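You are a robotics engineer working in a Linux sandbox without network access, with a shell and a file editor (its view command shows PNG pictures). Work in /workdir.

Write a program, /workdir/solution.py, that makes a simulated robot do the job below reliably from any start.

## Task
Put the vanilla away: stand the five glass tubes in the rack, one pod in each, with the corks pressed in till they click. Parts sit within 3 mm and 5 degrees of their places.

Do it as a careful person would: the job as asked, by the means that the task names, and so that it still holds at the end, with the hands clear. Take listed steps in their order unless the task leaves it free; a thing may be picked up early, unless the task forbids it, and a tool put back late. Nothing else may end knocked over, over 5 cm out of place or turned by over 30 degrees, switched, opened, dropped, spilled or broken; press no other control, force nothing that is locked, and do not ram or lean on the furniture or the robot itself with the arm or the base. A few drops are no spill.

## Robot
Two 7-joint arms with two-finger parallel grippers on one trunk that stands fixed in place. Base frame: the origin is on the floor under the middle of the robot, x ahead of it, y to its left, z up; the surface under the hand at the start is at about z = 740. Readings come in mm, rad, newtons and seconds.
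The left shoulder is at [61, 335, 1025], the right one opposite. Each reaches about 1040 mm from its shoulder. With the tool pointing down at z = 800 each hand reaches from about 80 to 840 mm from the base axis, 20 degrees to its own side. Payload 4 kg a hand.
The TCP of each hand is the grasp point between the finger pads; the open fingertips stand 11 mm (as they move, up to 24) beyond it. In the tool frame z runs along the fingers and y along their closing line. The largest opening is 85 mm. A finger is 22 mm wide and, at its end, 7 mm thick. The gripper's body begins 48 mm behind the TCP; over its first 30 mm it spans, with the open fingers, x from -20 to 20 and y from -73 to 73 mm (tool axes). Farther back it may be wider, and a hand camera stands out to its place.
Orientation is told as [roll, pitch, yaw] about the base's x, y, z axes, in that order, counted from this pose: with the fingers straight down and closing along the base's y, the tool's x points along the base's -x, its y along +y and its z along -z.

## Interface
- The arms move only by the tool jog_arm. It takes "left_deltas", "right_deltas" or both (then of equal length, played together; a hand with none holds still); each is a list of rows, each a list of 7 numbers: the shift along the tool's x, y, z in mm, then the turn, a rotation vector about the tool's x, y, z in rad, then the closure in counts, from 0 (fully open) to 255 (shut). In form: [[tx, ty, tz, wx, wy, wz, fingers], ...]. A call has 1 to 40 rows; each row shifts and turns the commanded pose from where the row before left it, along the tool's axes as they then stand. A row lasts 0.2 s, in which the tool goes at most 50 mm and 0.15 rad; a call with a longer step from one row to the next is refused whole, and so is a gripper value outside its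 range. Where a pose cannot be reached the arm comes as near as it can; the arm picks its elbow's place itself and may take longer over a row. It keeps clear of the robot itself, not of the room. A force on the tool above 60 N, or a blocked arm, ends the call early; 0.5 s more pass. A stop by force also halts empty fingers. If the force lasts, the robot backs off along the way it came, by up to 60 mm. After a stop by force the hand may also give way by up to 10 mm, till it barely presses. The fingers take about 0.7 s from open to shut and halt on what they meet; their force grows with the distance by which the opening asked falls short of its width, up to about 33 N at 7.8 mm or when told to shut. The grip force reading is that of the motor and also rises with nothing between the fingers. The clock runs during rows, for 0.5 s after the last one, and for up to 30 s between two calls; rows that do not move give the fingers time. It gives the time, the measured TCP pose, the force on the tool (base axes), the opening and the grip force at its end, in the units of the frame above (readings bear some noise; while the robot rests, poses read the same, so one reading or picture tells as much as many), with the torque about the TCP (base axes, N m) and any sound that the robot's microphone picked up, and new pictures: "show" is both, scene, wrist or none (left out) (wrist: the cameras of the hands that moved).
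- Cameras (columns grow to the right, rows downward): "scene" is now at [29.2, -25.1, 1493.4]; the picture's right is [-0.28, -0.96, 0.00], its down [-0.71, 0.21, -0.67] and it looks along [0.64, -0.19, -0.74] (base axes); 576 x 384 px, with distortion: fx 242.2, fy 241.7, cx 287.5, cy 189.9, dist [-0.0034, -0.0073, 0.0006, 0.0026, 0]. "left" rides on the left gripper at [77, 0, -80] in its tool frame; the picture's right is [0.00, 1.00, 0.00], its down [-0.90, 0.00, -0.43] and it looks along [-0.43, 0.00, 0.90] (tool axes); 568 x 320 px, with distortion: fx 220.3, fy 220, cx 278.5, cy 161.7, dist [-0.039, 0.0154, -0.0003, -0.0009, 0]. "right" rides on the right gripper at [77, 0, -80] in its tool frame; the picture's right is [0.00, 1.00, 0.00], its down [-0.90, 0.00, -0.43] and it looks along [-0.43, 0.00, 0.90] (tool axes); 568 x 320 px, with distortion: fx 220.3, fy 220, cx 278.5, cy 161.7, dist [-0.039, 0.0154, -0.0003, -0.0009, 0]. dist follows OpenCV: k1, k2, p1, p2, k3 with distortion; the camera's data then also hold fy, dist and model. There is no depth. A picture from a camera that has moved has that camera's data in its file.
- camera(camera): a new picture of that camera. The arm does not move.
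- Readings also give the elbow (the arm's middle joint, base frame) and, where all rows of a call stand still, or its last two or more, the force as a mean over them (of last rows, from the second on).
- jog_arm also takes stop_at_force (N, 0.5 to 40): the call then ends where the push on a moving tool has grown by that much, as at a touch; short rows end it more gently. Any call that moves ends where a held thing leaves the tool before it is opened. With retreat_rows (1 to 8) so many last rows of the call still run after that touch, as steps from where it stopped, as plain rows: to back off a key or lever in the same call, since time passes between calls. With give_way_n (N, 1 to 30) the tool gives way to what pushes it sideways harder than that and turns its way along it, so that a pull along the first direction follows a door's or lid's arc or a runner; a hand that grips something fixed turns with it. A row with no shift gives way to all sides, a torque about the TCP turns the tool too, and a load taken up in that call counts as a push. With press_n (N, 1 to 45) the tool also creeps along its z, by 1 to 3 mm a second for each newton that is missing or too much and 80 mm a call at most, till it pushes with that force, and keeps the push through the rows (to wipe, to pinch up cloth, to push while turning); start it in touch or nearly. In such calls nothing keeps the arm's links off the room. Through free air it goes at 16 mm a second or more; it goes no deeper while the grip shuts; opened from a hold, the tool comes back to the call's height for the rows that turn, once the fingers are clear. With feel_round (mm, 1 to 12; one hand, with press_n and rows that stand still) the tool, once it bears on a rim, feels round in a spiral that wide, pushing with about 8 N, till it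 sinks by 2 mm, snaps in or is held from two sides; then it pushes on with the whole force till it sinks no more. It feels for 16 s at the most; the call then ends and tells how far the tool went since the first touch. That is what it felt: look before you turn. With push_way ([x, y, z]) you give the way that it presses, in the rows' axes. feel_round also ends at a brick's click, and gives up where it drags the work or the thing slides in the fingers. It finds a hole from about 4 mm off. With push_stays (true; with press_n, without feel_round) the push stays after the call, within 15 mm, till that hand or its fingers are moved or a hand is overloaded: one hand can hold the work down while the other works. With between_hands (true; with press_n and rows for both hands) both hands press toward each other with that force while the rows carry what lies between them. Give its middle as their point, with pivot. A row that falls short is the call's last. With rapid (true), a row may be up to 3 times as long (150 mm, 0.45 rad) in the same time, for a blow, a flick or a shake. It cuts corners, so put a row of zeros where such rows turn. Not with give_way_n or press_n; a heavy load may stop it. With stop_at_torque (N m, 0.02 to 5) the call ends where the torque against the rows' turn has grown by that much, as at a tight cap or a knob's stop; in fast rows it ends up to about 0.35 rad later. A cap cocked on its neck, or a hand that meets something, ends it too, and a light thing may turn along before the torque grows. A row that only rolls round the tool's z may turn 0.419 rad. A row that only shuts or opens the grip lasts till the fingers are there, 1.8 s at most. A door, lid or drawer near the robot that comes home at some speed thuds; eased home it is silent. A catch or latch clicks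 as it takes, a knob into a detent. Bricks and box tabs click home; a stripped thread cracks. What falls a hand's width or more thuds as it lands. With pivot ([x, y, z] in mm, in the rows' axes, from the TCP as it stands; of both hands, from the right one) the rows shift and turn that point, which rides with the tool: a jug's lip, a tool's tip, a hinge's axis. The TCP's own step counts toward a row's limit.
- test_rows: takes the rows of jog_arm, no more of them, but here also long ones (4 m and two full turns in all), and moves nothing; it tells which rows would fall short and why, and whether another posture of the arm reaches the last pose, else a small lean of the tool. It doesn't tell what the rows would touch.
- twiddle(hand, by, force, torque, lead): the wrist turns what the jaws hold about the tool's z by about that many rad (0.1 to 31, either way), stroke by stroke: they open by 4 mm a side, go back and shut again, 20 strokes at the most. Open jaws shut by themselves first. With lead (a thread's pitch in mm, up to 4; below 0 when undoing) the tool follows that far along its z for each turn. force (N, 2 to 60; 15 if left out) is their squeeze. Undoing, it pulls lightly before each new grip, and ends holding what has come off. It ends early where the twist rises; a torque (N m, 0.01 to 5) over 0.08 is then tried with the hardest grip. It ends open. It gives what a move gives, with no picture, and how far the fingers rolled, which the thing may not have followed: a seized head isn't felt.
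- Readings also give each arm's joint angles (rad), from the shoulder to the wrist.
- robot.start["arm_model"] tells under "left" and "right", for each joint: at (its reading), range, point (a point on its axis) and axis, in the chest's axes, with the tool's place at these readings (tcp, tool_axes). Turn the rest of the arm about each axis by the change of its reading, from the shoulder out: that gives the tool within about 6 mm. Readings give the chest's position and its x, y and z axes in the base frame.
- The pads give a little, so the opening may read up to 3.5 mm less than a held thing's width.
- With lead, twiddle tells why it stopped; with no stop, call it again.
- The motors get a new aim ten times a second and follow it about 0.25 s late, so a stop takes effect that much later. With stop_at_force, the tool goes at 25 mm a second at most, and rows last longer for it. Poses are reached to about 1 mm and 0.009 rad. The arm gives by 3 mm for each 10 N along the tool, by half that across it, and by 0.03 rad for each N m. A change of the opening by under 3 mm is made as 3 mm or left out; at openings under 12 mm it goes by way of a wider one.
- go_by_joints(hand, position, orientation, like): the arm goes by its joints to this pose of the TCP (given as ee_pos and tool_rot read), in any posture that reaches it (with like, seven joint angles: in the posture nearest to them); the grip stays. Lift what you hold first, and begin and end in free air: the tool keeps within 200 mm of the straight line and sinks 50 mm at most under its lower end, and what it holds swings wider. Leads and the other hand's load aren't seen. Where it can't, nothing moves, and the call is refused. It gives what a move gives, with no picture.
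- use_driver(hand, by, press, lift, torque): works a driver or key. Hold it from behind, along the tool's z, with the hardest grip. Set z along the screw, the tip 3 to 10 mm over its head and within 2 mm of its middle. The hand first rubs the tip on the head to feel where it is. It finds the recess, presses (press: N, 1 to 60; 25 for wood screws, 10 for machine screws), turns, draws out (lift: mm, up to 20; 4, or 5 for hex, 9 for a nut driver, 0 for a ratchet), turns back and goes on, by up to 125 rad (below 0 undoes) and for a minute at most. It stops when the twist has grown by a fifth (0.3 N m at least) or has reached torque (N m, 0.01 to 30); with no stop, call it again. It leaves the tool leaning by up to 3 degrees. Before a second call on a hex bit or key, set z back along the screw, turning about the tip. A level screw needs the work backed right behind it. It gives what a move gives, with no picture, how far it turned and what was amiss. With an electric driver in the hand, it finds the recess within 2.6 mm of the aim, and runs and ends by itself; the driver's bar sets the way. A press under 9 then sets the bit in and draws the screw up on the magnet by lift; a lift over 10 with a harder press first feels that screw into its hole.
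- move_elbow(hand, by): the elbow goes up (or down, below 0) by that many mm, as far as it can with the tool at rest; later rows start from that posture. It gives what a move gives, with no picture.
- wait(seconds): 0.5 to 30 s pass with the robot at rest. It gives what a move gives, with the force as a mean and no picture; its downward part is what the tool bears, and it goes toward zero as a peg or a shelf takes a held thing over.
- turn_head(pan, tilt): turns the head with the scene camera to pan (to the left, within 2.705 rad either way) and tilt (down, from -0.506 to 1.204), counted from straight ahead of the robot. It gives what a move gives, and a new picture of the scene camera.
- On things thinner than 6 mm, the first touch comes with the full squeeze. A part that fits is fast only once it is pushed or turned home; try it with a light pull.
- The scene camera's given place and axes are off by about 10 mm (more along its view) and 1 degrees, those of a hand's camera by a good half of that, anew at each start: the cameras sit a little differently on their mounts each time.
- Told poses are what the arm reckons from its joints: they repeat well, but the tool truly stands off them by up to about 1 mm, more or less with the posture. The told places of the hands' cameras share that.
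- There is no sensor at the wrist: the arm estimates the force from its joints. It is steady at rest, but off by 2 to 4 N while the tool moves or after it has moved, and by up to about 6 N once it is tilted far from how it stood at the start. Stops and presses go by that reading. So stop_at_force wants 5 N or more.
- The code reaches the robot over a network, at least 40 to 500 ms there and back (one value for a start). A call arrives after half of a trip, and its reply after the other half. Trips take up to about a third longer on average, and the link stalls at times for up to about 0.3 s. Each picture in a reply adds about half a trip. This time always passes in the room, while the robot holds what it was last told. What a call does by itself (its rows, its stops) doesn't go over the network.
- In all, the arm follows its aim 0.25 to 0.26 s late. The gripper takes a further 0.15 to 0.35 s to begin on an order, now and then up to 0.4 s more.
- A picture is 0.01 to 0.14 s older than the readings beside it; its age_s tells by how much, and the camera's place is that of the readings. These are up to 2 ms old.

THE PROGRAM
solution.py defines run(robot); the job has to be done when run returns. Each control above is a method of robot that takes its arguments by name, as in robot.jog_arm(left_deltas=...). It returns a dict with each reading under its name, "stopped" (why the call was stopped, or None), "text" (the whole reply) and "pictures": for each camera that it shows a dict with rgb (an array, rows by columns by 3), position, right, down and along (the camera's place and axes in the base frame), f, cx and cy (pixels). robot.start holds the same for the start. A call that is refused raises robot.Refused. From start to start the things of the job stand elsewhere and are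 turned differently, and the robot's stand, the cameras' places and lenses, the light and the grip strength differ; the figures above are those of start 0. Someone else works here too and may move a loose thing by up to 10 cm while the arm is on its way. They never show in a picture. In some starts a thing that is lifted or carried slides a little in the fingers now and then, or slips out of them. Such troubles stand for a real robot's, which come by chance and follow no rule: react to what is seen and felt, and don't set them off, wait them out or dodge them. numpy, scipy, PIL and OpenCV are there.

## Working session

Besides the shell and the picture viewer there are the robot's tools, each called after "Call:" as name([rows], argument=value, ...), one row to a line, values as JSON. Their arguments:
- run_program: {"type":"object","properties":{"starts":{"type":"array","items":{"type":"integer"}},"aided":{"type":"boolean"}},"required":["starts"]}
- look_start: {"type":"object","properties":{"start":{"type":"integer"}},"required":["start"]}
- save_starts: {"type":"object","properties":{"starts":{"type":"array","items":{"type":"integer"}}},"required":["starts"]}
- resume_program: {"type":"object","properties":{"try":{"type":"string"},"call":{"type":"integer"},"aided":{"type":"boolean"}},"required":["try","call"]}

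Start 0 reads:
time_s: 0.0
left_ee_pos: [442.3, 124.6, 1086.4]
left_tool_rot: [0.0, 0.002, 0.0]
left_wrist_force: [0.0, 0.0, 0.0]
left_ft_torque: [0.0, 0.0, 0.0]
left_width: 85.1
left_grasp_force: 0.0
left_joint angles: [0.124, 0.342, -0.538, 1.363, 0.173, 1.484, 2.491]
left_elbow: [197.0, 319.0, 1421.9]
right_ee_pos: [476.5, -262.2, 1064.4]
right_tool_rot: [0.0, -0.002, 0.0]
right_wrist_force: [0.0, 0.0, 0.0]
right_ft_torque: [0.0, 0.0, 0.0]
right_width: 85.1
right_grasp_force: 0.0
right_joint angles: [-0.62, 0.599, -1.367, 1.454, 0.585, 1.553, 2.424]
right_elbow: [243.0, -473.1, 1376.2]
chest position: [-0.1, -0.2, 1024.9]
chest axes: [[1.0, 0.0004, 0.0], [-0.0004, 1.0, 0.0], [0.0, 0.0, 1.0]]
head pan, tilt: [-0.288, 0.84]
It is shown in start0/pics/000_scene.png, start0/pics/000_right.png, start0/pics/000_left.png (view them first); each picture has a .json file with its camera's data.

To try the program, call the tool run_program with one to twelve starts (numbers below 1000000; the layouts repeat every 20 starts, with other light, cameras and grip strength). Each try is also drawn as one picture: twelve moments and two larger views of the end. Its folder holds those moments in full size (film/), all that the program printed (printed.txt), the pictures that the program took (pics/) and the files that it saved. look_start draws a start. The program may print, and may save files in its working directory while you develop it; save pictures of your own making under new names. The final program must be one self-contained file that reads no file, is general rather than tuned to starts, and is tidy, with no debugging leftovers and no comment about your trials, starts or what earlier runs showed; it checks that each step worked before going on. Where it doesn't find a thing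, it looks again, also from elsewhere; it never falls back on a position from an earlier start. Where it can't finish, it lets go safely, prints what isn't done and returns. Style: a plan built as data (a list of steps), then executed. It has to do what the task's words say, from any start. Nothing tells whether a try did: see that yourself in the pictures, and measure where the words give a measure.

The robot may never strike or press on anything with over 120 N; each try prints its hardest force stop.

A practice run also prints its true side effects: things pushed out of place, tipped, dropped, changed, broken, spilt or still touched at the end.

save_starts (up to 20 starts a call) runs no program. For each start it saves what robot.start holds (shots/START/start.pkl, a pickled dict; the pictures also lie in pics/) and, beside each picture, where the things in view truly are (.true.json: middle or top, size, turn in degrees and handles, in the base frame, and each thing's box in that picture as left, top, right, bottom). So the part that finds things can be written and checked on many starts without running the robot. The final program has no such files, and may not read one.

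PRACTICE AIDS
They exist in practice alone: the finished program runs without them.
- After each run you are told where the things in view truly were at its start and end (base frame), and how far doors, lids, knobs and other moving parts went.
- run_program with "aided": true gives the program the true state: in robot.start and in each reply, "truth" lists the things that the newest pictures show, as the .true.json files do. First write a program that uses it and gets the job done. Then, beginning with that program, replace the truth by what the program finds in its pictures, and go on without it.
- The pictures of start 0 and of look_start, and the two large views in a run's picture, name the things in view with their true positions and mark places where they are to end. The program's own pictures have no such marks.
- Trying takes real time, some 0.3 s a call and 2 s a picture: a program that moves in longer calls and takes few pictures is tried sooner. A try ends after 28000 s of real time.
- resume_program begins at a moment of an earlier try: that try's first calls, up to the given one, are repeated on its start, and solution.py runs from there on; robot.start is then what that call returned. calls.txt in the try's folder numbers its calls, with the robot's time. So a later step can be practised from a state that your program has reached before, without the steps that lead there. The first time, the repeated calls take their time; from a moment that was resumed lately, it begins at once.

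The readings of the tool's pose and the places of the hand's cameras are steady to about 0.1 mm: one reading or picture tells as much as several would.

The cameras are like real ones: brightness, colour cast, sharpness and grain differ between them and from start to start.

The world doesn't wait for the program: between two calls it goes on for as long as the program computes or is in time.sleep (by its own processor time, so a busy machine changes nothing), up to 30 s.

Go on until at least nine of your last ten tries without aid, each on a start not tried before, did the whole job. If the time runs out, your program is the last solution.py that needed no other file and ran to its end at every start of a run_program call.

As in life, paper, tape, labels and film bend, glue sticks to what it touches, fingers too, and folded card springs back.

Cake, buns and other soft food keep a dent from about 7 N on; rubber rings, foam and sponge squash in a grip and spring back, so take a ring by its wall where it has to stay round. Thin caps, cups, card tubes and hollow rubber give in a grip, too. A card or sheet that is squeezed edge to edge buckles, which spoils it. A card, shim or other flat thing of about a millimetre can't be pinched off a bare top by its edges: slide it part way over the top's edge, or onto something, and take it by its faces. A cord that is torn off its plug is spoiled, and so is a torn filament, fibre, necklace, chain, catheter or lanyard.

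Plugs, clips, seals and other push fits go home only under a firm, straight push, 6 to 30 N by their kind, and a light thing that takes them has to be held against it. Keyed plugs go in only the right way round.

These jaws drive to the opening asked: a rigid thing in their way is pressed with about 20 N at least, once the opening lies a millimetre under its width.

```bash
cd /workdir; ls -laR . | head -50; cat start0/pics/*.json; nproc; free -g; python3 -c "import sys; print(sys.version)"; pip list 2>/dev/null
```

```text
.:
total 16
drwxr-xr-x  4 agent agent 4096 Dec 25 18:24 .
drwxr-xr-x 22 root  root  4096 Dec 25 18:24 ..
drwxr-xr-x  2 agent agent 4096 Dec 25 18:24 pics
drwxr-xr-x  3 agent agent 4096 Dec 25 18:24 start0

./pics:
total 8
drwxr-xr-x 2 agent agent 4096 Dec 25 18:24 .
drwxr-xr-x 4 agent agent 4096 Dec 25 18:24 ..

./start0:
total 12
drwxr-xr-x 3 agent agent 4096 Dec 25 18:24 .
drwxr-xr-x 4 agent agent 4096 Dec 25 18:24 ..
drwxr-xr-x 2 agent agent 4096 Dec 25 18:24 pics

./start0/pics:
total 868
drwxr-xr-x 2 agent agent   4096 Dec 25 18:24 .
drwxr-xr-x 3 agent agent   4096 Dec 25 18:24 ..
-rw-r--r-- 1 agent agent    270 Jan  1  1970 000_left.json
-rw-r--r-- 1 agent agent 286308 Jan  1  1970 000_left.png
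-rw-r--r-- 1 agent agent    271 Jan  1  1970 000_right.json
-rw-r--r-- 1 agent agent 254364 Jan  1  1970 000_right.png
-rw-r--r-- 1 agent agent    273 Jan  1  1970 000_scene.json
-rw-r--r-- 1 agent agent 321161 Jan  1  1970 000_scene.png
{"position": [366.0, 123.2, 1166.7], "right": [-0.0, 1.0, 0.0017], "down": [0.9032, -0.0007, 0.4293], "along": [0.4293, 0.0015, -0.9031], "f": 220.3, "cx": 278.5, "cy": 161.7, "fy": 220.0, "dist": [-0.039, 0.0154, -0.0003, -0.0009, 0], "model": "radial", "age_s": 0.041}{"position": [399.1, -262.8, 1145.0], "right": [0.0008, 1.0, 0.0016], "down": [0.9024, -0.0015, 0.431], "along": [0.431, 0.0011, -0.9024], "f": 220.3, "cx": 278.5, "cy": 161.7, "fy": 220.0, "dist": [-0.039, 0.0154, -0.0003, -0.0009, 0], "model": "radial", "age_s": 0.031}{"position": [29.2, -25.1, 1493.4], "right": [-0.2831, -0.9591, 0.0], "down": [-0.7134, 0.2106, -0.6683], "along": [0.641, -0.1892, -0.7439], "f": 242.2, "cx": 287.5, "cy": 189.9, "fy": 241.7, "dist": [-0.0034, -0.0073, 0.0006, 0.0026, 0], "model": "radial", "age_s": 0.03}2
               total        used        free      shared  buff/cache   available
Mem:               3           0           3           0           0           3
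Swap:              0           0           0
3.13.15 (main, Aug  5 2026, 12:25:43) [GCC 15.3.0]
```

View /workdir/start0/pics/000_scene.png

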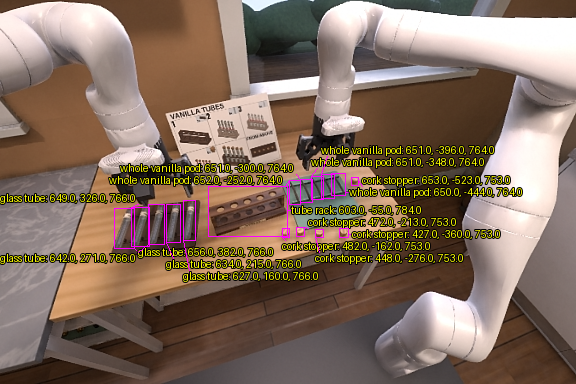

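View /workdir/start0/pics/000_right.png

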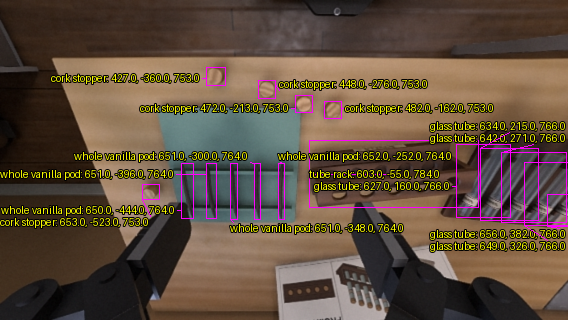

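View /workdir/start0/pics/000_left.png

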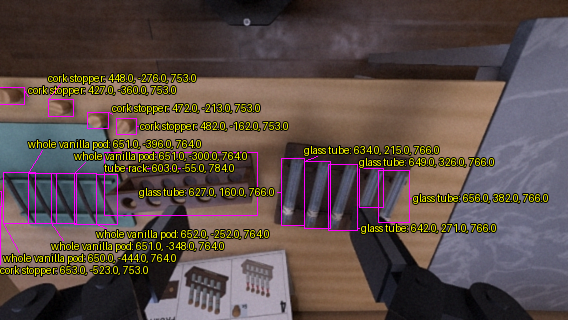

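Call:
save_starts(starts=[0,1,2,3,4,5,6,7,8,9,10,11,12,13,14,15,16,17,18,19])

```text
shots/0: start.pkl, pics/000_scene.true.json, pics/000_right.true.json, pics/000_left.true.json
shots/1: start.pkl, pics/000_scene.true.json, pics/000_right.true.json, pics/000_left.true.json
shots/2: start.pkl, pics/000_scene.true.json, pics/000_right.true.json, pics/000_left.true.json
shots/3: start.pkl, pics/000_scene.true.json, pics/000_right.true.json, pics/000_left.true.json
shots/4: start.pkl, pics/000_scene.true.json, pics/000_right.true.json, pics/000_left.true.json
shots/5: start.pkl, pics/000_scene.true.json, pics/000_right.true.json, pics/000_left.true.json
shots/6: start.pkl, pics/000_scene.true.json, pics/000_right.true.json, pics/000_left.true.json
shots/7: start.pkl, pics/000_scene.true.json, pics/000_right.true.json, pics/000_left.true.json
shots/8: start.pkl, pics/000_scene.true.json, pics/000_right.true.json, pics/000_left.true.json
shots/9: start.pkl, pics/000_scene.true.json, pics/000_right.true.json, pics/000_left.true.json
shots/10: start.pkl, pics/000_scene.true.json, pics/000_right.true.json, pics/000_left.true.json
shots/11: start.pkl, pics/000_scene.true.json, pics/000_right.true.json, pics/000_left.true.json
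shots/12: start.pkl, pics/000_scene.true.json, pics/000_right.true.json, pics/000_left.true.json
shots/13: start.pkl, pics/000_scene.true.json, pics/000_right.true.json, pics/000_left.true.json
shots/14: start.pkl, pics/000_scene.true.json, pics/000_right.true.json, pics/000_left.true.json
shots/15: start.pkl, pics/000_scene.true.json, pics/000_right.true.json, pics/000_left.true.json
shots/16: start.pkl, pics/000_scene.true.json, pics/000_right.true.json, pics/000_left.true.json
shots/17: start.pkl, pics/000_scene.true.json, pics/000_right.true.json, pics/000_left.true.json
shots/18: start.pkl, pics/000_scene.true.json, pics/000_right.true.json, pics/000_left.true.json
shots/19: start.pkl, pics/000_scene.true.json, pics/000_right.true.json, pics/000_left.true.json
```

```bash
cd /workdir; ls -R shots | head -30; cat shots/0/pics/*scene.true.json; python3 -c "
import pickle
d=pickle.load(open('shots/0/start.pkl','rb'))
for k,v in d.items():
    if k!='pictures': print(k, repr(v))
print({k:{a:(b if a!='rgb' else b.shape) for a,b in v.items()} for k,v in d['pictures'].items()})
"; python3 -c "
import cv2, numpy, scipy, PIL; print(cv2.__version__, numpy.__version__, scipy.__version__, PIL.__version__)
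import matplotlib"
```

```text
shots:
0
1
10
11
12
13
14
15
16
17
18
19
2
3
4
5
6
7
8
9

shots/0:
pics
start.pkl

shots/0/pics:
000_left.json
000_left.png
000_left.true.json
{"time_s": 0.0, "things": [{"name": "tube rack", "centre": [603.0, -55.0, 784.0], "size": [270.0, 90.0, 88.0], "yaw": -84.0, "tilt": 0, "foot_top_z": [740.0, 828.0], "box": [208, 186, 287, 236]}, {"name": "glass tube", "centre": [656.0, 382.0, 766.0], "size": [24.0, 23.0, 160.0], "yaw": -97.0, "tilt": 90, "foot_top_z": [755.0, 778.0], "box": [114, 208, 134, 248]}, {"name": "whole vanilla pod", "centre": [652.0, -252.0, 764.0], "size": [9.0, 5.0, 134.0], "yaw": -91.0, "tilt": 90, "foot_top_z": [762.0, 767.0], "box": [289, 180, 300, 204]}, {"name": "glass tube", "centre": [649.0, 326.0, 766.0], "size": [24.0, 23.0, 160.0], "yaw": -97.0, "tilt": 90, "foot_top_z": [755.0, 778.0], "box": [131, 207, 149, 246]}, {"name": "whole vanilla pod", "centre": [651.0, -300.0, 764.0], "size": [9.0, 5.0, 134.0], "yaw": -91.0, "tilt": 90, "foot_top_z": [762.0, 767.0], "box": [300, 179, 312, 202]}, {"name": "glass tube", "centre": [642.0, 271.0, 766.0], "size": [24.0, 23.0, 160.0], "yaw": -97.0, "tilt": 90, "foot_top_z": [755.0, 778.0], "box": [148, 204, 164, 244]}, {"name": "whole vanilla pod", "centre": [651.0, -348.0, 764.0], "size": [9.0, 5.0, 134.0], "yaw": -91.0, "tilt": 90, "foot_top_z": [762.0, 767.0], "box": [311, 176, 323, 199]}, {"name": "glass tube", "centre": [634.0, 215.0, 766.0], "size": [24.0, 23.0, 160.0], "yaw": -97.0, "tilt": 90, "foot_top_z": [755.0, 778.0], "box": [166, 204, 180, 242]}, {"name": "whole vanilla pod", "centre": [651.0, -396.0, 764.0], "size": [9.0, 5.0, 134.0], "yaw": -91.0, "tilt": 90, "foot_top_z": [762.0, 767.0], "box": [321, 174, 334, 198]}, {"name": "glass tube", "centre": [627.0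, 160.0, 766.0], "size": [24.0, 23.0, 160.0], "yaw": -97.0, "tilt": 90, "foot_top_z": [755.0, 778.0], "box": [183, 200, 195, 240]}, {"name": "whole vanilla pod", "centre": [650.0, -444.0, 764.0], "size": [9.0, 5.0, 134.0], "yaw": -91.0, "tilt": 90, "foot_top_z": [762.0, 767.0], "box": [331, 173, 345, 195]}, {"name": "cork stopper", "centre": [472.0, -213.0, 753.0], "size": [27.0, 27.0, 27.0], "yaw": -22.0, "tilt": 0, "foot_top_z": [740.0, 767.0], "box": [296, 227, 304, 236]}, {"name": "cork stopper", "centre": [427.0, -360.0, 753.0], "size": [27.0, 27.0, 27.0], "yaw": 18.0, "tilt": 0, "foot_top_z": [740.0, 767.0], "box": [339, 228, 348, 237]}, {"name": "cork stopper", "centre": [653.0, -523.0, 753.0], "size": [27.0, 27.0, 27.0], "yaw": 52.0, "tilt": 0, "foot_top_z": [740.0, 767.0], "box": [351, 177, 358, 185]}, {"name": "cork stopper", "centre": [482.0, -162.0, 753.0], "size": [27.0, 27.0, 27.0], "yaw": -1.0, "tilt": 0, "foot_top_z": [740.0, 767.0], "box": [282, 228, 289, 237]}, {"name": "cork stopper", "centre": [448.0, -276.0, 753.0], "size": [27.0, 27.0, 27.0], "yaw": 121.0, "tilt": 0, "foot_top_z": [740.0, 767.0], "box": [315, 229, 323, 237]}]}stopped None
text 'time_s: 0.0\nleft_ee_pos: [442.3, 124.6, 1086.4]\nleft_tool_rot: [0.0, 0.002, 0.0]\nleft_wrist_force: [0.0, 0.0, 0.0]\nleft_ft_torque: [0.0, 0.0, 0.0]\nleft_width: 85.1\nleft_grasp_force: 0.0\nleft_joint angles: [0.124, 0.342, -0.538, 1.363, 0.173, 1.484, 2.491]\nleft_elbow: [197.0, 319.0, 1421.9]\nright_ee_pos: [476.5, -262.2, 1064.4]\nright_tool_rot: [0.0, -0.002, 0.0]\nright_wrist_force: [0.0, 0.0, 0.0]\nright_ft_torque: [0.0, 0.0, 0.0]\nright_width: 85.1\nright_grasp_force: 0.0\nright_joint angles: [-0.62, 0.599, -1.367, 1.454, 0.585, 1.553, 2.424]\nright_elbow: [243.0, -473.1, 1376.2]\nchest position: [-0.1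, -0.2, 1024.9]\nchest axes: [[1.0, 0.0004, 0.0], [-0.0004, 1.0, 0.0], [0.0, 0.0, 1.0]]\nhead pan, tilt: [-0.288, 0.84]'
time_s 0.0
left_ee_pos [442.3, 124.6, 1086.4]
left_tool_rot [0.0, 0.002, 0.0]
left_wrist_force [0.0, 0.0, 0.0]
left_ft_torque [0.0, 0.0, 0.0]
left_width 85.1
left_grasp_force 0.0
left_joint angles [0.124, 0.342, -0.538, 1.363, 0.173, 1.484, 2.491]
left_elbow [197.0, 319.0, 1421.9]
right_ee_pos [476.5, -262.2, 1064.4]
right_tool_rot [0.0, -0.002, 0.0]
right_wrist_force [0.0, 0.0, 0.0]
right_ft_torque [0.0, 0.0, 0.0]
right_width 85.1
right_grasp_force 0.0
right_joint angles [-0.62, 0.599, -1.367, 1.454, 0.585, 1.553, 2.424]
right_elbow [243.0, -473.1, 1376.2]
chest position [-0.1, -0.2, 1024.9]
chest axes [[1.0, 0.0004, 0.0], [-0.0004, 1.0, 0.0], [0.0, 0.0, 1.0]]
head pan, tilt [-0.288, 0.84]
arm_model {'left': {'at': [0.12357, 0.34156, -0.53826, 1.3638, 0.17331, 1.48423, 2.49058], 'range': [[-3.05433, 3.05433], [-2.19911, 2.19911], [-3.05433, 3.05433], [0.03491, 2.53073], [-3.05433, 3.05433], [-2.04204, 2.04204], [-3.05433, 3.05433]], 'point': [[60.0, 330.0, -128.4], [60.7, 335.3, 0.0], [131.4, 333.0, 198.2], [197.6, 319.2, 397.5], [359.0, 188.3, 380.3], [442.8, 124.2, 371.0], [442.5, 124.2, 203.6]], 'axis': [[0.0, 0.0, -1.0], [0.1232, 0.9924, 0.0], [0.3324, -0.0413, 0.9422], [0.5851, 0.7926, -0.1717], [0.7923, -0.6038, -0.0878], [0.6062, 0.7953, 0.0001], [-0.001, 0.0009, -1.0]], 'slides': [False, False, False, False, False, False, False], 'tcp': [442.4, 124.3, 61.5], 'tool_axes': [[-1.0, 0.0003, 0.001], [0.0003, 1.0, 0.0009], [-0.001, 0.0009, -1.0]]}, 'right': {'at': [-0.61977, 0.59917, -1.36677, 1.45386, 0.58538, 1.55247, 2.42374], 'range': [[-3.05433, 3.05433], [-2.19911, 2.19911], [-3.05433, 3.05433], [0.03491, 2.53073], [-3.05433, 3.05433], [-2.04204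, 2.04204], [-3.05433, 3.05433]], 'point': [[60.0, -330.0, -128.4], [56.9, -334.4, 0.0], [149.8, -408.5, 173.7], [242.9, -473.3, 351.0], [396.5, -332.4, 350.9], [476.3, -262.6, 349.1], [476.3, -262.4, 181.7]], 'axis': [[0.0, 0.0, 1.0], [0.5808, 0.8141, 0.0], [-0.4591, 0.3275, -0.8258], [-0.5406, 0.6347, 0.5522], [-0.7537, -0.657, 0.0172], [-0.6571, 0.7538, -0.0003], [-0.001, -0.0005, 1.0]], 'slides': [False, False, False, False, False, False, False], 'tcp': [476.5, -262.3, 39.6], 'tool_axes': [[-1.0, 0.0009, -0.001], [0.0009, 1.0, 0.0005], [0.001, 0.0005, -1.0]]}}
{'scene': {'position': array([  29.2,  -25.1, 1493.4]), 'right': array([-0.2831, -0.9591,  0.    ]), 'down': array([-0.7134,  0.2106, -0.6683]), 'along': array([ 0.641 , -0.1892, -0.7439]), 'f': 242.2, 'cx': 287.5, 'cy': 189.9, 'fy': 241.7, 'dist': array([-0.0034, -0.0073,  0.0006,  0.0026,  0.    ]), 'model': 'radial', 'age_s': 0.03, 'rgb': (384, 576, 3)}, 'right': {'position': array([ 399.1, -262.8, 1145. ]), 'right': array([8.0e-04, 1.0e+00, 1.6e-03]), 'down': array([ 0.9024, -0.0015,  0.431 ]), 'along': array([ 0.431 ,  0.0011, -0.9024]), 'f': 220.3, 'cx': 278.5, 'cy': 161.7, 'fy': 220.0, 'dist': array([-0.039 ,  0.0154, -0.0003, -0.0009,  0.    ]), 'model': 'radial', 'age_s': 0.031, 'rgb': (320, 568, 3)}, 'left': {'position': array([ 366. ,  123.2, 1166.7]), 'right': array([-0.    ,  1.    ,  0.0017]), 'down': array([ 9.032e-01, -7.000e-04,  4.293e-01]), 'along': array([ 0.4293,  0.0015, -0.9031]), 'f': 220.3, 'cx': 278.5, 'cy': 161.7, 'fy': 220.0, 'dist': array([-0.039 ,  0.0154, -0.0003, -0.0009,  0.    ]), 'model': 'radial', 'age_s': 0.041, 'rgb': (320, 568, 3)}}
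4.12.0 2.3.5 1.16.1 12.3.0Traceback (most recent call last):
  File "<string>", line 3, in <module>
    import matplotlib
ModuleNotFoundError: No module named 'matplotlib'
```

```bash
cd /workdir; mkdir -p tools out; cat > tools/summ.py <<'E'
import json,pickle,numpy as np
for s in range(20):
    d=pickle.load(open(f'shots/{s}/start.pkl','rb'))
    th={}
    for c in ['scene','left','right']:
        for t in json.load(open(f'shots/{s}/pics/000_{c}.true.json'))['things']:
            th[(t['name'],tuple(t['centre']))]=t
    print('---',s,d['left_ee_pos'],d['right_ee_pos'],d['head pan, tilt'],d['chest position'], d['pictures']['scene']['position'], d['pictures']['left']['f'],d['pictures']['right']['f'])
    for n in sorted(set(k[0] for k in th)):
        L=[t for k,t in th.items() if k[0]==n]
        print(' ',n,len(L),L[0]['size'],L[0]['foot_top_z'],[(int(t['centre'][0]),int(t['centre'][1]),int(t['yaw'])) for t in L], set(tuple(t['size']) for t in L) if len(set(tuple(t['size']) for t in L))>1 else '')
E
python3 tools/summ.py
python3 -c "
from PIL import Image
ims=[Image.open(f'shots/{s}/pics/000_scene.png') for s in range(20)]
for k in range(0,20,10):
    W=Image.new('RGB',(576*3,384*4))
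    for i,im in enumerate(ims[k:k+10]): W.paste(im,((i%3)*576,(i//3)*384))
    W.save(f'out/scenes{k}.png')
"
```

```text
--- 0 [442.3, 124.6, 1086.4] [476.5, -262.2, 1064.4] [-0.288, 0.84] [-0.1, -0.2, 1024.9] [  29.2  -25.1 1493.4] 220.3 220.3
  cork stopper 5 [27.0, 27.0, 27.0] [740.0, 767.0] [(472, -213, -22), (427, -360, 18), (653, -523, 52), (482, -162, -1), (448, -276, 121)] 
  glass tube 5 [24.0, 23.0, 160.0] [755.0, 778.0] [(656, 382, -97), (649, 326, -97), (642, 271, -97), (634, 215, -97), (627, 160, -97)] 
  tube rack 1 [270.0, 90.0, 88.0] [740.0, 828.0] [(603, -55, -84)] 
  whole vanilla pod 5 [9.0, 5.0, 134.0] [762.0, 767.0] [(652, -252, -91), (651, -300, -91), (651, -348, -91), (651, -396, -91), (650, -444, -91)] 
--- 1 [425.9, 172.4, 1058.7] [470.9, -271.6, 1085.4] [-0.072, 0.963] [-0.0, -0.1, 1025.0] [  24.3   -5.8 1482.7] 220.3 220.3
  cork stopper 5 [27.0, 27.0, 27.0] [740.0, 767.0] [(376, -254, -56), (466, -57, -5), (558, -481, 4), (610, -485, 25), (439, -475, -161)] 
  glass tube 5 [24.0, 23.0, 160.0] [755.0, 778.0] [(561, 437, -92), (559, 381, -92), (557, 325, -92), (554, 269, -92), (552, 213, -92)] 
  tube rack 1 [270.0, 90.0, 88.0] [740.0, 828.0] [(567, 25, -83)] 
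  whole vanilla pod 5 [9.0, 5.0, 134.0] [762.0, 767.0] [(617, -194, -96), (611, -242, -96), (606, -289, -96), (601, -337, -96), (596, -385, -96)] 
--- 2 [507.2, 195.6, 998.9] [431.3, -158.6, 1055.5] [0.038, 0.925] [-0.1, 0.0, 1024.8] [  27.1    3.2 1485.9] 220.3 220.3
  cork stopper 5 [27.0, 27.0, 27.0] [740.0, 767.0] [(447, -80, 31), (736, -31, -101), (522, -179, 44), (477, -428, 106), (494, -380, 166)] 
  glass tube 5 [24.0, 23.0, 160.0] [755.0, 778.0] [(638, 472, -91), (636, 416, -91), (635, 360, -91), (634, 304, -91), (633, 248, -91)] 
  tube rack 1 [270.0, 90.0, 88.0] [740.0, 828.0] [(623, 47, -99)] 
  whole vanilla pod 5 [9.0, 5.0, 134.0] [762.0, 767.0] [(663, -163, -90), (663, -211, -90), (663, -259, -90), (663, -307, -90), (663, -355, -90)] 
--- 3 [513.7, 176.9, 1008.4] [492.1, -231.9, 1014.9] [-0.044, 0.929] [-0.1, -0.0, 1024.7] [  26.9   -3.7 1485.7] 220.3 220.3
  cork stopper 5 [27.0, 27.0, 27.0] [740.0, 767.0] [(499, -381, -143), (483, -101, -119), (640, -510, 128), (720, -119, -95), (433, -209, -144)] 
  glass tube 5 [24.0, 23.0, 160.0] [755.0, 778.0] [(597, 377, -84), (603, 321, -84), (609, 266, -84), (615, 210, -84), (621, 154, -84)] 
  tube rack 1 [270.0, 90.0, 88.0] [740.0, 828.0] [(594, -46, -94)] 
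  whole vanilla pod 5 [9.0, 5.0, 134.0] [762.0, 767.0] [(675, -240, -87), (678, -288, -87), (680, -336, -87), (683, -384, -87), (686, -432, -87)] 
--- 4 [428.7, 166.0, 1056.7] [510.8, -185.8, 1034.0] [0.072, 0.941] [-0.1, 0.0, 1024.6] [  25.9    5.8 1484.6] 220.3 220.3
  cork stopper 5 [27.0, 27.0, 27.0] [750.0, 777.0] [(549, -301, 115), (428, -399, -173), (584, -389, 153), (450, 14, -85), (654, -104, 4)] 
  glass tube 5 [24.0, 23.0, 160.0] [755.0, 778.0] [(608, 482, -90), (608, 426, -90), (608, 370, -90), (608, 314, -90), (608, 258, -90)] 
  tube rack 1 [270.0, 90.0, 88.0] [740.0, 828.0] [(612, 72, -96)] 
  whole vanilla pod 5 [9.0, 5.0, 134.0] [762.0, 767.0] [(685, -158, -100), (677, -206, -100), (669, -253, -100), (661, -300, -100), (653, -348, -100)] 
--- 5 [444.1, 118.6, 1086.1] [461.9, -285.0, 1048.9] [0.117, 0.881] [0.1, 0.1, 1024.7] [  29.6   10.  1489.7] 220.3 220.3
  cork stopper 5 [27.0, 27.0, 27.0] [740.0, 767.0] [(587, -413, -96), (635, -410, -124), (549, -294, 78), (720, -104, -73), (758, -410, -45)] 
  glass tube 5 [24.0, 23.0, 160.0] [755.0, 778.0] [(664, 481, -79), (675, 426, -79), (685, 371, -79), (695, 316, -79), (706, 261, -79)] 
  tube rack 1 [270.0, 90.0, 88.0] [740.0, 828.0] [(648, 60, -90)] 
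  whole vanilla pod 5 [9.0, 5.0, 134.0] [762.0, 767.0] [(698, -150, -90), (698, -198, -90), (698, -246, -90), (698, -294, -90), (698, -342, -90)] 
--- 6 [441.0, 131.6, 1074.9] [396.8, -232.8, 1101.7] [-0.035, 0.92] [-0.1, -0.2, 1024.8] [  27.5   -2.9 1486.3] 220.3 220.3
  cork stopper 5 [27.0, 27.0, 27.0] [740.0, 767.0] [(517, 50, -54), (493, -223, -78), (457, -374, -6), (525, -506, -128), (702, -513, 36)] 
  glass tube 5 [24.0, 23.0, 160.0] [755.0, 778.0] [(590, 377, -82), (598, 322, -82), (605, 266, -82), (613, 211, -82), (620, 155, -82)] 
  tube rack 1 [270.0, 90.0, 88.0] [740.0, 828.0] [(622, -42, -101)] 
  whole vanilla pod 5 [9.0, 5.0, 134.0] [762.0, 767.0] [(642, -240, -92), (640, -288, -92), (639, -336, -92), (637, -384, -92), (636, -432, -92)] 
--- 7 [438.4, 138.5, 1059.0] [482.4, -250.6, 1034.8] [-0.028, 0.97] [-0.0, -0.1, 1024.9] [  23.9   -2.3 1482.2] 220.3 220.3
  cork stopper 5 [27.0, 27.0, 27.0] [740.0, 767.0] [(433, -87, -6), (463, -413, 157), (417, 37, -123), (539, -409, -27), (386, -229, 14)] 
  glass tube 5 [24.0, 23.0, 160.0] [755.0, 778.0] [(571, 473, -94), (567, 417, -94), (563, 361, -94), (558, 305, -94), (554, 250, -94)] 
  tube rack 1 [270.0, 90.0, 88.0] [740.0, 828.0] [(550, 49, -104)] 
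  whole vanilla pod 5 [9.0, 5.0, 134.0] [762.0, 767.0] [(598, -150, -90), (598, -198, -90), (598, -246, -90), (598, -294, -90), (598, -342, -90)] 
--- 8 [505.5, 199.6, 1031.1] [409.5, -210.0, 1082.4] [-0.021, 0.953] [-0.0, -0.0, 1024.8] [  25.3   -1.8 1483.6] 220.3 220.3
  cork stopper 5 [27.0, 27.0, 27.0] [740.0, 767.0] [(481, -487, -38), (425, -44, 22), (694, -187, -84), (473, -233, 78), (414, -170, -104)] 
  glass tube 5 [24.0, 23.0, 160.0] [755.0, 778.0] [(592, 383, -89), (594, 327, -89), (595, 271, -89), (596, 215, -89), (598, 159, -89)] 
  tube rack 1 [270.0, 90.0, 88.0] [740.0, 828.0] [(601, -38, -95)] 
  whole vanilla pod 5 [9.0, 5.0, 134.0] [762.0, 767.0] [(632, -258, -93), (629, -306, -93), (627, -354, -93), (625, -402, -93), (623, -449, -93)] 
--- 9 [518.0, 164.4, 998.1] [430.0, -164.3, 1086.5] [-0.084, 0.909] [-0.2, -0.1, 1024.9] [  28.7   -7.  1486.1] 220.3 220.3
  cork stopper 5 [27.0, 27.0, 27.0] [740.0, 767.0] [(466, -375, -31), (453, -293, 171), (671, -468, -124), (517, -134, 2), (589, -166, -18)] 
  glass tube 5 [24.0, 23.0, 160.0] [755.0, 778.0] [(654, 437, -95), (649, 381, -95), (644, 325, -95), (639, 270, -95), (634, 214, -95)] 
  tube rack 1 [270.0, 90.0, 88.0] [740.0, 828.0] [(606, 5, -89)] 
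  whole vanilla pod 5 [9.0, 5.0, 134.0] [762.0, 767.0] [(648, -200, -90), (648, -248, -90), (648, -296, -90), (648, -344, -90), (648, -392, -90)] 
--- 10 [452.7, 78.5, 1048.3] [439.1, -320.7, 1073.8] [-0.126, 0.949] [-0.0, 0.1, 1024.9] [  33.   -11.1 1472.6] 220.3 220.3
  cork stopper 5 [27.0, 27.0, 27.0] [750.0, 777.0] [(496, -336, -38), (628, -163, -97), (422, -332, -81), (436, -174, -21), (423, -513, 23)] 
  glass tube 5 [24.0, 23.0, 160.0] [755.0, 778.0] [(561, 380, -81), (570, 324, -81), (579, 269, -81), (588, 214, -81), (597, 159, -81)] 
  tube rack 1 [270.0, 90.0, 88.0] [740.0, 828.0] [(540, -54, -89)] 
  whole vanilla pod 5 [9.0, 5.0, 134.0] [762.0, 767.0] [(604, -247, -91), (604, -295, -91), (603, -343, -91), (602, -391, -91), (602, -439, -91)] 
--- 11 [505.2, 200.2, 1041.8] [418.7, -190.0, 1077.2] [-0.002, 0.97] [0.1, 0.1, 1024.8] [ 2.4000e+01 -1.0000e-01  1.4822e+03] 220.3 220.3
  cork stopper 5 [27.0, 27.0, 27.0] [740.0, 767.0] [(656, -18, -149), (649, -89, 99), (614, -448, -179), (391, -174, -38), (529, -422, -54)] 
  glass tube 5 [24.0, 23.0, 160.0] [755.0, 778.0] [(575, 436, -94), (571, 380, -94), (567, 325, -94), (563, 269, -94), (559, 213, -94)] 
  tube rack 1 [270.0, 90.0, 88.0] [740.0, 828.0] [(565, 2, -90)] 
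  whole vanilla pod 5 [9.0, 5.0, 134.0] [762.0, 767.0] [(627, -195, -88), (629, -243, -88), (630, -291, -88), (632, -338, -88), (634, -386, -88)] 
--- 12 [527.9, 129.7, 1010.6] [447.9, -308.3, 1053.9] [-0.056, 0.955] [-0.0, 0.0, 1024.8] [  25.    -4.5 1483.5] 220.3 220.3
  cork stopper 5 [27.0, 27.0, 27.0] [750.0, 777.0] [(476, -363, -116), (655, -111, -93), (426, -302, 37), (486, -308, -19), (549, -517, -151)] 
  glass tube 5 [24.0, 23.0, 160.0] [755.0, 778.0] [(618, 388, -102), (607, 333, -102), (595, 278, -102), (583, 223, -102), (572, 169, -102)] 
  tube rack 1 [270.0, 90.0, 88.0] [740.0, 828.0] [(540, -37, -93)] 
  whole vanilla pod 5 [9.0, 5.0, 134.0] [762.0, 767.0] [(604, -256, -77), (615, -303, -77), (625, -349, -77), (636, -396, -77), (647, -443, -77)] 
--- 13 [443.3, 122.3, 1074.2] [413.3, -200.6, 1074.6] [-0.098, 0.899] [-0.0, -0.0, 1024.8] [  28.6   -8.3 1488.1] 220.3 220.3
  cork stopper 5 [27.0, 27.0, 27.0] [750.0, 777.0] [(547, -371, 102), (490, -452, 167), (601, -467, 116), (672, -88, 105), (437, -212, -2)] 
  glass tube 5 [24.0, 23.0, 160.0] [755.0, 778.0] [(627, 425, -83), (634, 369, -83), (641, 313, -83), (648, 258, -83), (654, 202, -83)] 
  tube rack 1 [270.0, 90.0, 88.0] [740.0, 828.0] [(598, 10, -90)] 
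  whole vanilla pod 5 [9.0, 5.0, 134.0] [762.0, 767.0] [(648, -200, -90), (648, -248, -90), (648, -296, -90), (648, -344, -90), (648, -392, -90)] 
--- 14 [453.0, 300.1, 1048.8] [444.6, -117.6, 1088.9] [0.333, 1.028] [-0.1, 0.2, 1024.8] [  15.5   24.7 1477.6] 220.3 220.3
  cork stopper 5 [27.0, 27.0, 27.0] [740.0, 767.0] [(457, 3, 122), (705, 106, 102), (415, -230, 70), (456, 68, -106), (488, -117, -79)] 
  glass tube 5 [24.0, 23.0, 160.0] [755.0, 778.0] [(632, 538, -96), (626, 482, -96), (621, 427, -96), (615, 371, -96), (609, 315, -96)] 
  tube rack 1 [270.0, 90.0, 88.0] [740.0, 828.0] [(604, 116, -90)] 
  whole vanilla pod 5 [9.0, 5.0, 134.0] [762.0, 767.0] [(676, -92, -92), (674, -140, -92), (672, -188, -92), (671, -236, -92), (669, -284, -92)] 
--- 15 [451.5, 87.3, 1075.1] [465.0, -282.0, 1048.1] [-0.101, 0.916] [0.1, 0.2, 1024.9] [  27.3   -8.4 1486.6] 220.3 220.3
  cork stopper 5 [27.0, 27.0, 27.0] [750.0, 777.0] [(498, -448, -89), (508, -178, -1), (488, -239, -58), (460, -155, -114), (454, -385, 44)] 
  glass tube 5 [24.0, 23.0, 160.0] [755.0, 778.0] [(611, 323, -87), (613, 268, -87), (616, 212, -87), (618, 156, -87), (621, 100, -87)] 
  tube rack 1 [270.0, 90.0, 88.0] [740.0, 828.0] [(626, -101, -86)] 
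  whole vanilla pod 5 [9.0, 5.0, 134.0] [762.0, 767.0] [(658, -302, -90), (658, -350, -90), (659, -398, -90), (659, -446, -90), (659, -494, -90)] 
--- 16 [493.9, 227.2, 995.9] [506.2, -196.7, 1000.8] [0.065, 0.915] [0.2, -0.2, 1024.7] [  27.8    5.4 1486.8] 220.3 220.3
  cork stopper 5 [27.0, 27.0, 27.0] [740.0, 767.0] [(499, 117, -168), (491, -69, 95), (464, -300, 177), (607, -143, 119), (625, -403, 102)] 
  glass tube 5 [24.0, 23.0, 160.0] [755.0, 778.0] [(663, 477, -84), (668, 421, -84), (674, 366, -84), (679, 310, -84), (684, 254, -84)] 
  tube rack 1 [270.0, 90.0, 88.0] [740.0, 828.0] [(657, 58, -98)] 
  whole vanilla pod 5 [9.0, 5.0, 134.0] [762.0, 767.0] [(721, -147, -92), (719, -195, -92), (717, -243, -92), (715, -291, -92), (714, -339, -92)] 
--- 17 [518.1, 163.5, 1025.3] [467.1, -279.5, 1074.1] [0.037, 0.881] [0.0, -0.1, 1024.7] [  30.     3.2 1489.5] 220.3 220.3
  cork stopper 5 [27.0, 27.0, 27.0] [750.0, 777.0] [(498, -391, -134), (438, -117, 77), (738, -415, -89), (474, -498, -135), (366, -436, -153)] 
  glass tube 5 [24.0, 23.0, 160.0] [755.0, 778.0] [(602, 379, -95), (597, 323, -95), (592, 267, -95), (587, 211, -95), (581, 156, -95)] 
  tube rack 1 [270.0, 90.0, 88.0] [740.0, 828.0] [(547, -53, -87)] 
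  whole vanilla pod 5 [9.0, 5.0, 134.0] [762.0, 767.0] [(598, -250, -90), (598, -298, -90), (598, -346, -90), (598, -394, -90), (598, -442, -90)] 
--- 18 [433.0, 154.8, 1077.6] [400.5, -226.3, 1102.0] [0.035, 0.942] [-0.0, 0.1, 1025.0] [  26.     2.8 1484.5] 220.3 220.3
  cork stopper 5 [27.0, 27.0, 27.0] [740.0, 767.0] [(505, 174, -64), (652, -410, 43), (450, -115, -123), (548, -328, 178), (494, -416, 93)] 
  glass tube 5 [24.0, 23.0, 160.0] [755.0, 778.0] [(673, 486, -106), (658, 432, -106), (643, 378, -106), (628, 324, -106), (613, 270, -106)] 
  tube rack 1 [270.0, 90.0, 88.0] [740.0, 828.0] [(593, 66, -90)] 
  whole vanilla pod 5 [9.0, 5.0, 134.0] [762.0, 767.0] [(648, -150, -90), (648, -198, -90), (648, -246, -90), (648, -294, -90), (648, -342, -90)] 
--- 19 [455.5, 63.9, 1104.1] [533.6, -329.4, 997.9] [-0.155, 0.918] [0.0, 0.0, 1024.6] [  26.7  -12.8 1486.5] 220.3 220.3
  cork stopper 5 [27.0, 27.0, 27.0] [740.0, 767.0] [(642, -44, -14), (688, -251, -150), (665, -159, -33), (536, -546, 45), (432, -244, -94)] 
  glass tube 5 [24.0, 23.0, 160.0] [755.0, 778.0] [(556, 318, -94), (552, 262, -94), (548, 206, -94), (544, 150, -94), (540, 94, -94)] 
  tube rack 1 [270.0, 90.0, 88.0] [740.0, 828.0] [(553, -94, -85)] 
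  whole vanilla pod 5 [9.0, 5.0, 134.0] [762.0, 767.0] [(598, -300, -90), (598, -348, -90), (598, -396, -90), (598, -444, -90), (598, -492, -90)] 
```

View /workdir/out/scenes0.png

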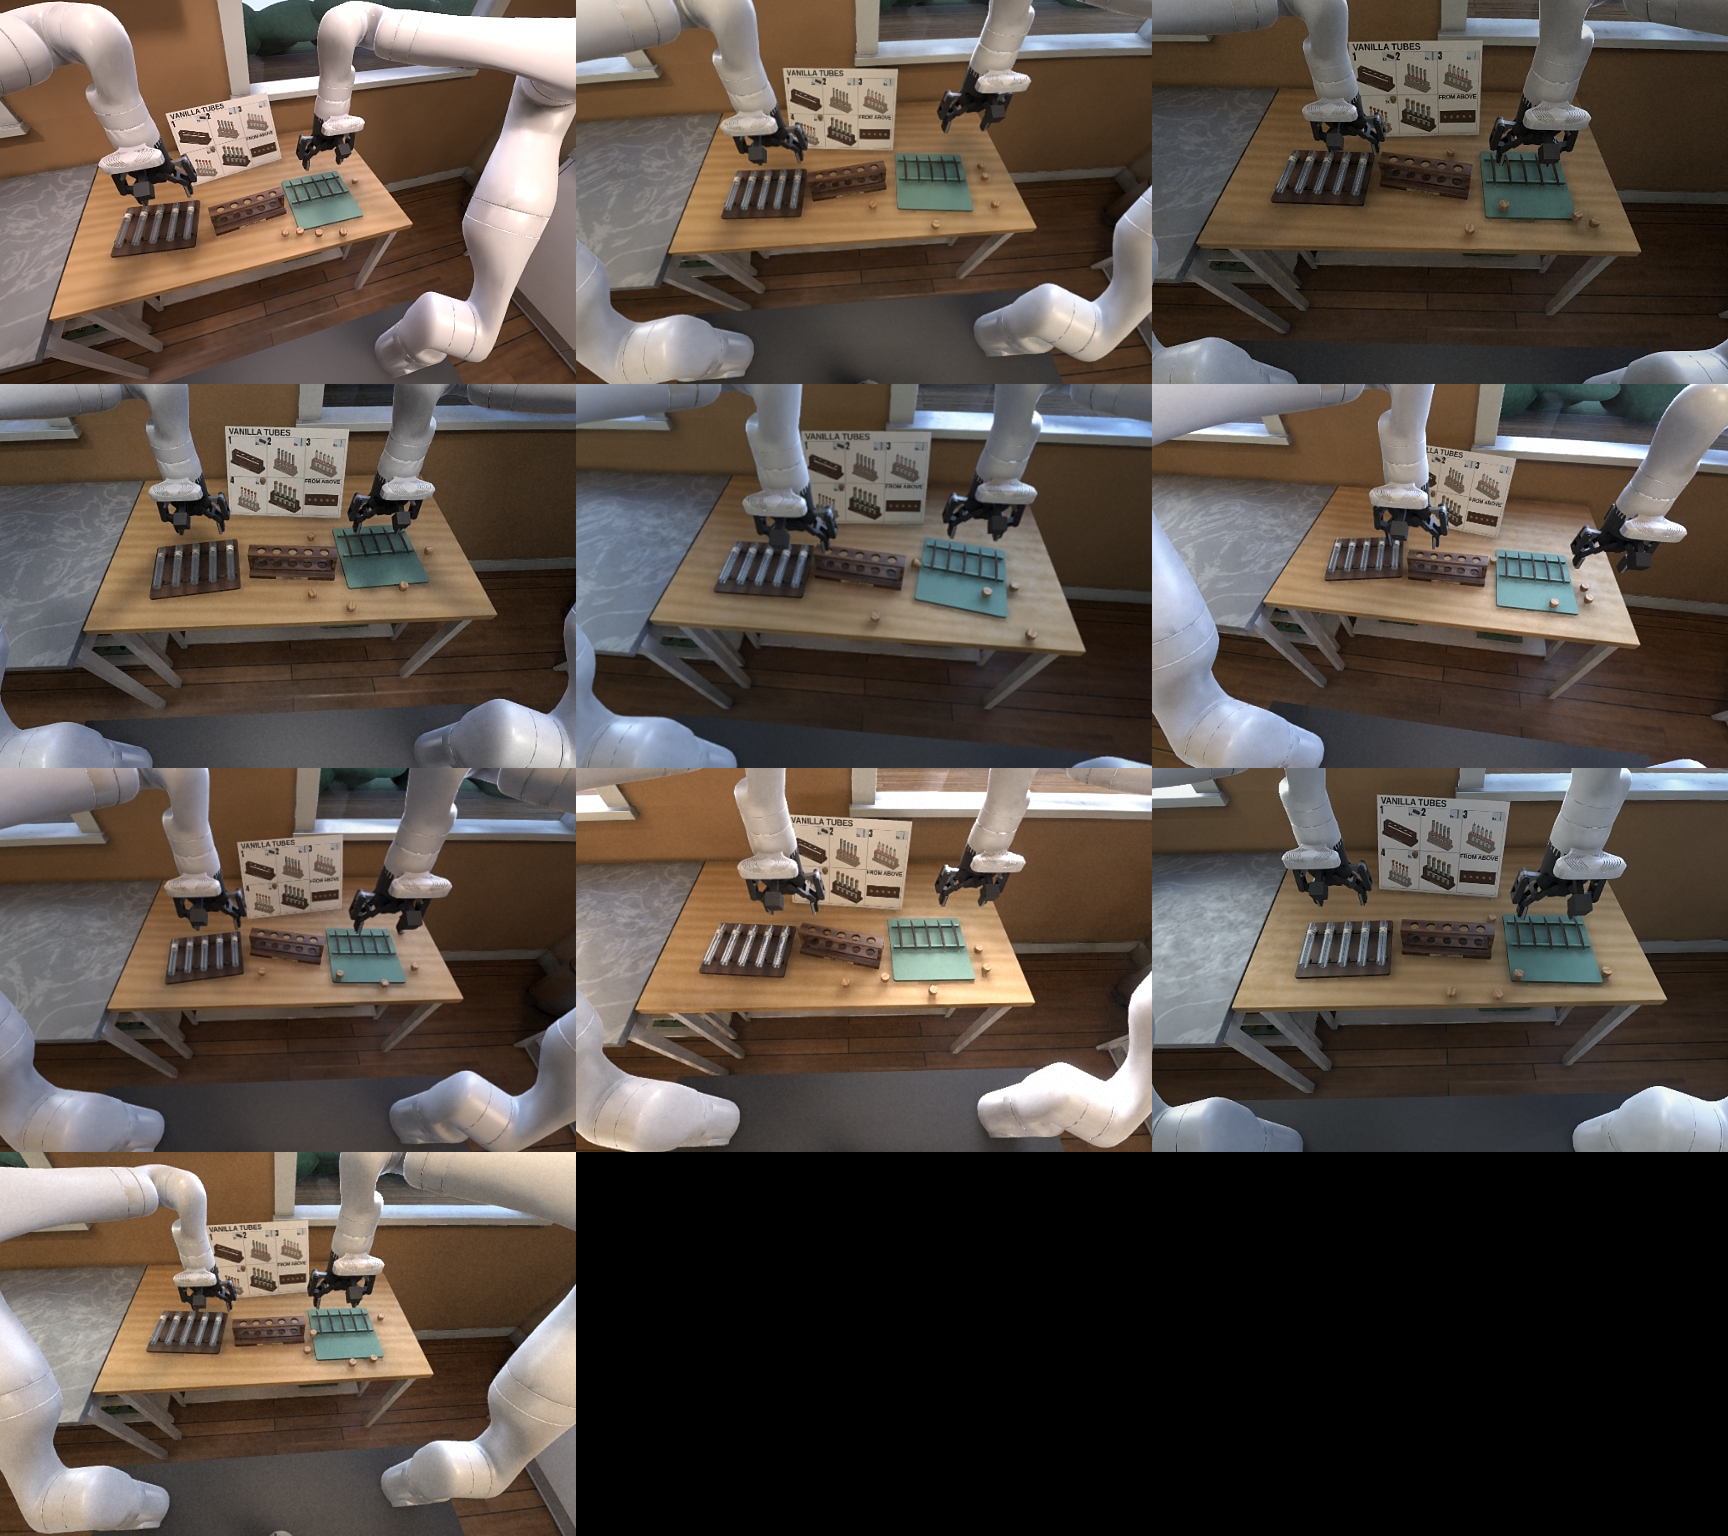

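```bash
cd /workdir; python3 -c "
from PIL import Image
W=Image.new('RGB',(1704,1920))
for i,c in enumerate(['left','right']):
    W.paste(Image.open(f'shots/3/pics/000_{c}.png').resize((1704,960),Image.LANCZOS),(0,960*i))
W.save('out/a.png')
"; cat shots/3/pics/000_left.true.json
```

```text
{"time_s": 0.0, "things": [{"name": "tube rack", "centre": [594.0, -46.0, 784.0], "size": [270.0, 90.0, 88.0], "yaw": -94.0, "tilt": 0, "foot_top_z": [740.0, 828.0], "box": [18, 130, 227, 204]}, {"name": "glass tube", "centre": [597.0, 377.0, 766.0], "size": [24.0, 23.0, 160.0], "yaw": -84.0, "tilt": 90, "foot_top_z": [755.0, 778.0], "box": [382, 120, 408, 210]}, {"name": "whole vanilla pod", "centre": [675.0, -240.0, 764.0], "size": [9.0, 5.0, 134.0], "yaw": -87.0, "tilt": 90, "foot_top_z": [762.0, 767.0], "box": [44, 192, 72, 231]}, {"name": "glass tube", "centre": [603.0, 321.0, 766.0], "size": [24.0, 23.0, 160.0], "yaw": -84.0, "tilt": 90, "foot_top_z": [755.0, 778.0], "box": [352, 123, 373, 211]}, {"name": "whole vanilla pod", "centre": [678.0, -288.0, 764.0], "size": [9.0, 5.0, 134.0], "yaw": -87.0, "tilt": 90, "foot_top_z": [762.0, 767.0], "box": [7, 174, 49, 232]}, {"name": "glass tube", "centre": [609.0, 266.0, 766.0], "size": [24.0, 23.0, 160.0], "yaw": -84.0, "tilt": 90, "foot_top_z": [755.0, 778.0], "box": [319, 127, 335, 215]}, {"name": "whole vanilla pod", "centre": [680.0, -336.0, 764.0], "size": [9.0, 5.0, 134.0], "yaw": -87.0, "tilt": 90, "foot_top_z": [762.0, 767.0], "box": [-16, 178, 26, 233]}, {"name": "glass tube", "centre": [615.0, 210.0, 766.0], "size": [24.0, 23.0, 160.0], "yaw": -84.0, "tilt": 90, "foot_top_z": [755.0, 778.0], "box": [284, 131, 304, 217]}, {"name": "whole vanilla pod", "centre": [683.0, -384.0, 764.0], "size": [9.0, 5.0, 134.0], "yaw": -87.0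, "tilt": 90, "foot_top_z": [762.0, 767.0], "box": [-16, 212, 2, 234]}, {"name": "glass tube", "centre": [621.0, 154.0, 766.0], "size": [24.0, 23.0, 160.0], "yaw": -84.0, "tilt": 90, "foot_top_z": [755.0, 778.0], "box": [248, 134, 275, 221]}, {"name": "whole vanilla pod", "centre": [686.0, -432.0, 764.0], "size": [9.0, 5.0, 134.0], "yaw": -87.0, "tilt": 90, "foot_top_z": [762.0, 767.0]}, {"name": "cork stopper", "centre": [499.0, -381.0, 753.0], "size": [27.0, 27.0, 27.0], "yaw": -143.0, "tilt": 0, "foot_top_z": [740.0, 767.0]}, {"name": "cork stopper", "centre": [483.0, -101.0, 753.0], "size": [27.0, 27.0, 27.0], "yaw": -119.0, "tilt": 0, "foot_top_z": [740.0, 767.0], "box": [79, 88, 106, 108]}, {"name": "cork stopper", "centre": [640.0, -510.0, 753.0], "size": [27.0, 27.0, 27.0], "yaw": 128.0, "tilt": 0, "foot_top_z": [740.0, 767.0]}, {"name": "cork stopper", "centre": [720.0, -119.0, 753.0], "size": [27.0, 27.0, 27.0], "yaw": -95.0, "tilt": 0, "foot_top_z": [740.0, 767.0], "box": [117, 212, 136, 229]}, {"name": "cork stopper", "centre": [433.0, -209.0, 753.0], "size": [27.0, 27.0, 27.0], "yaw": -144.0, "tilt": 0, "foot_top_z": [740.0, 767.0], "box": [-18, 50, 22, 72]}]}
```

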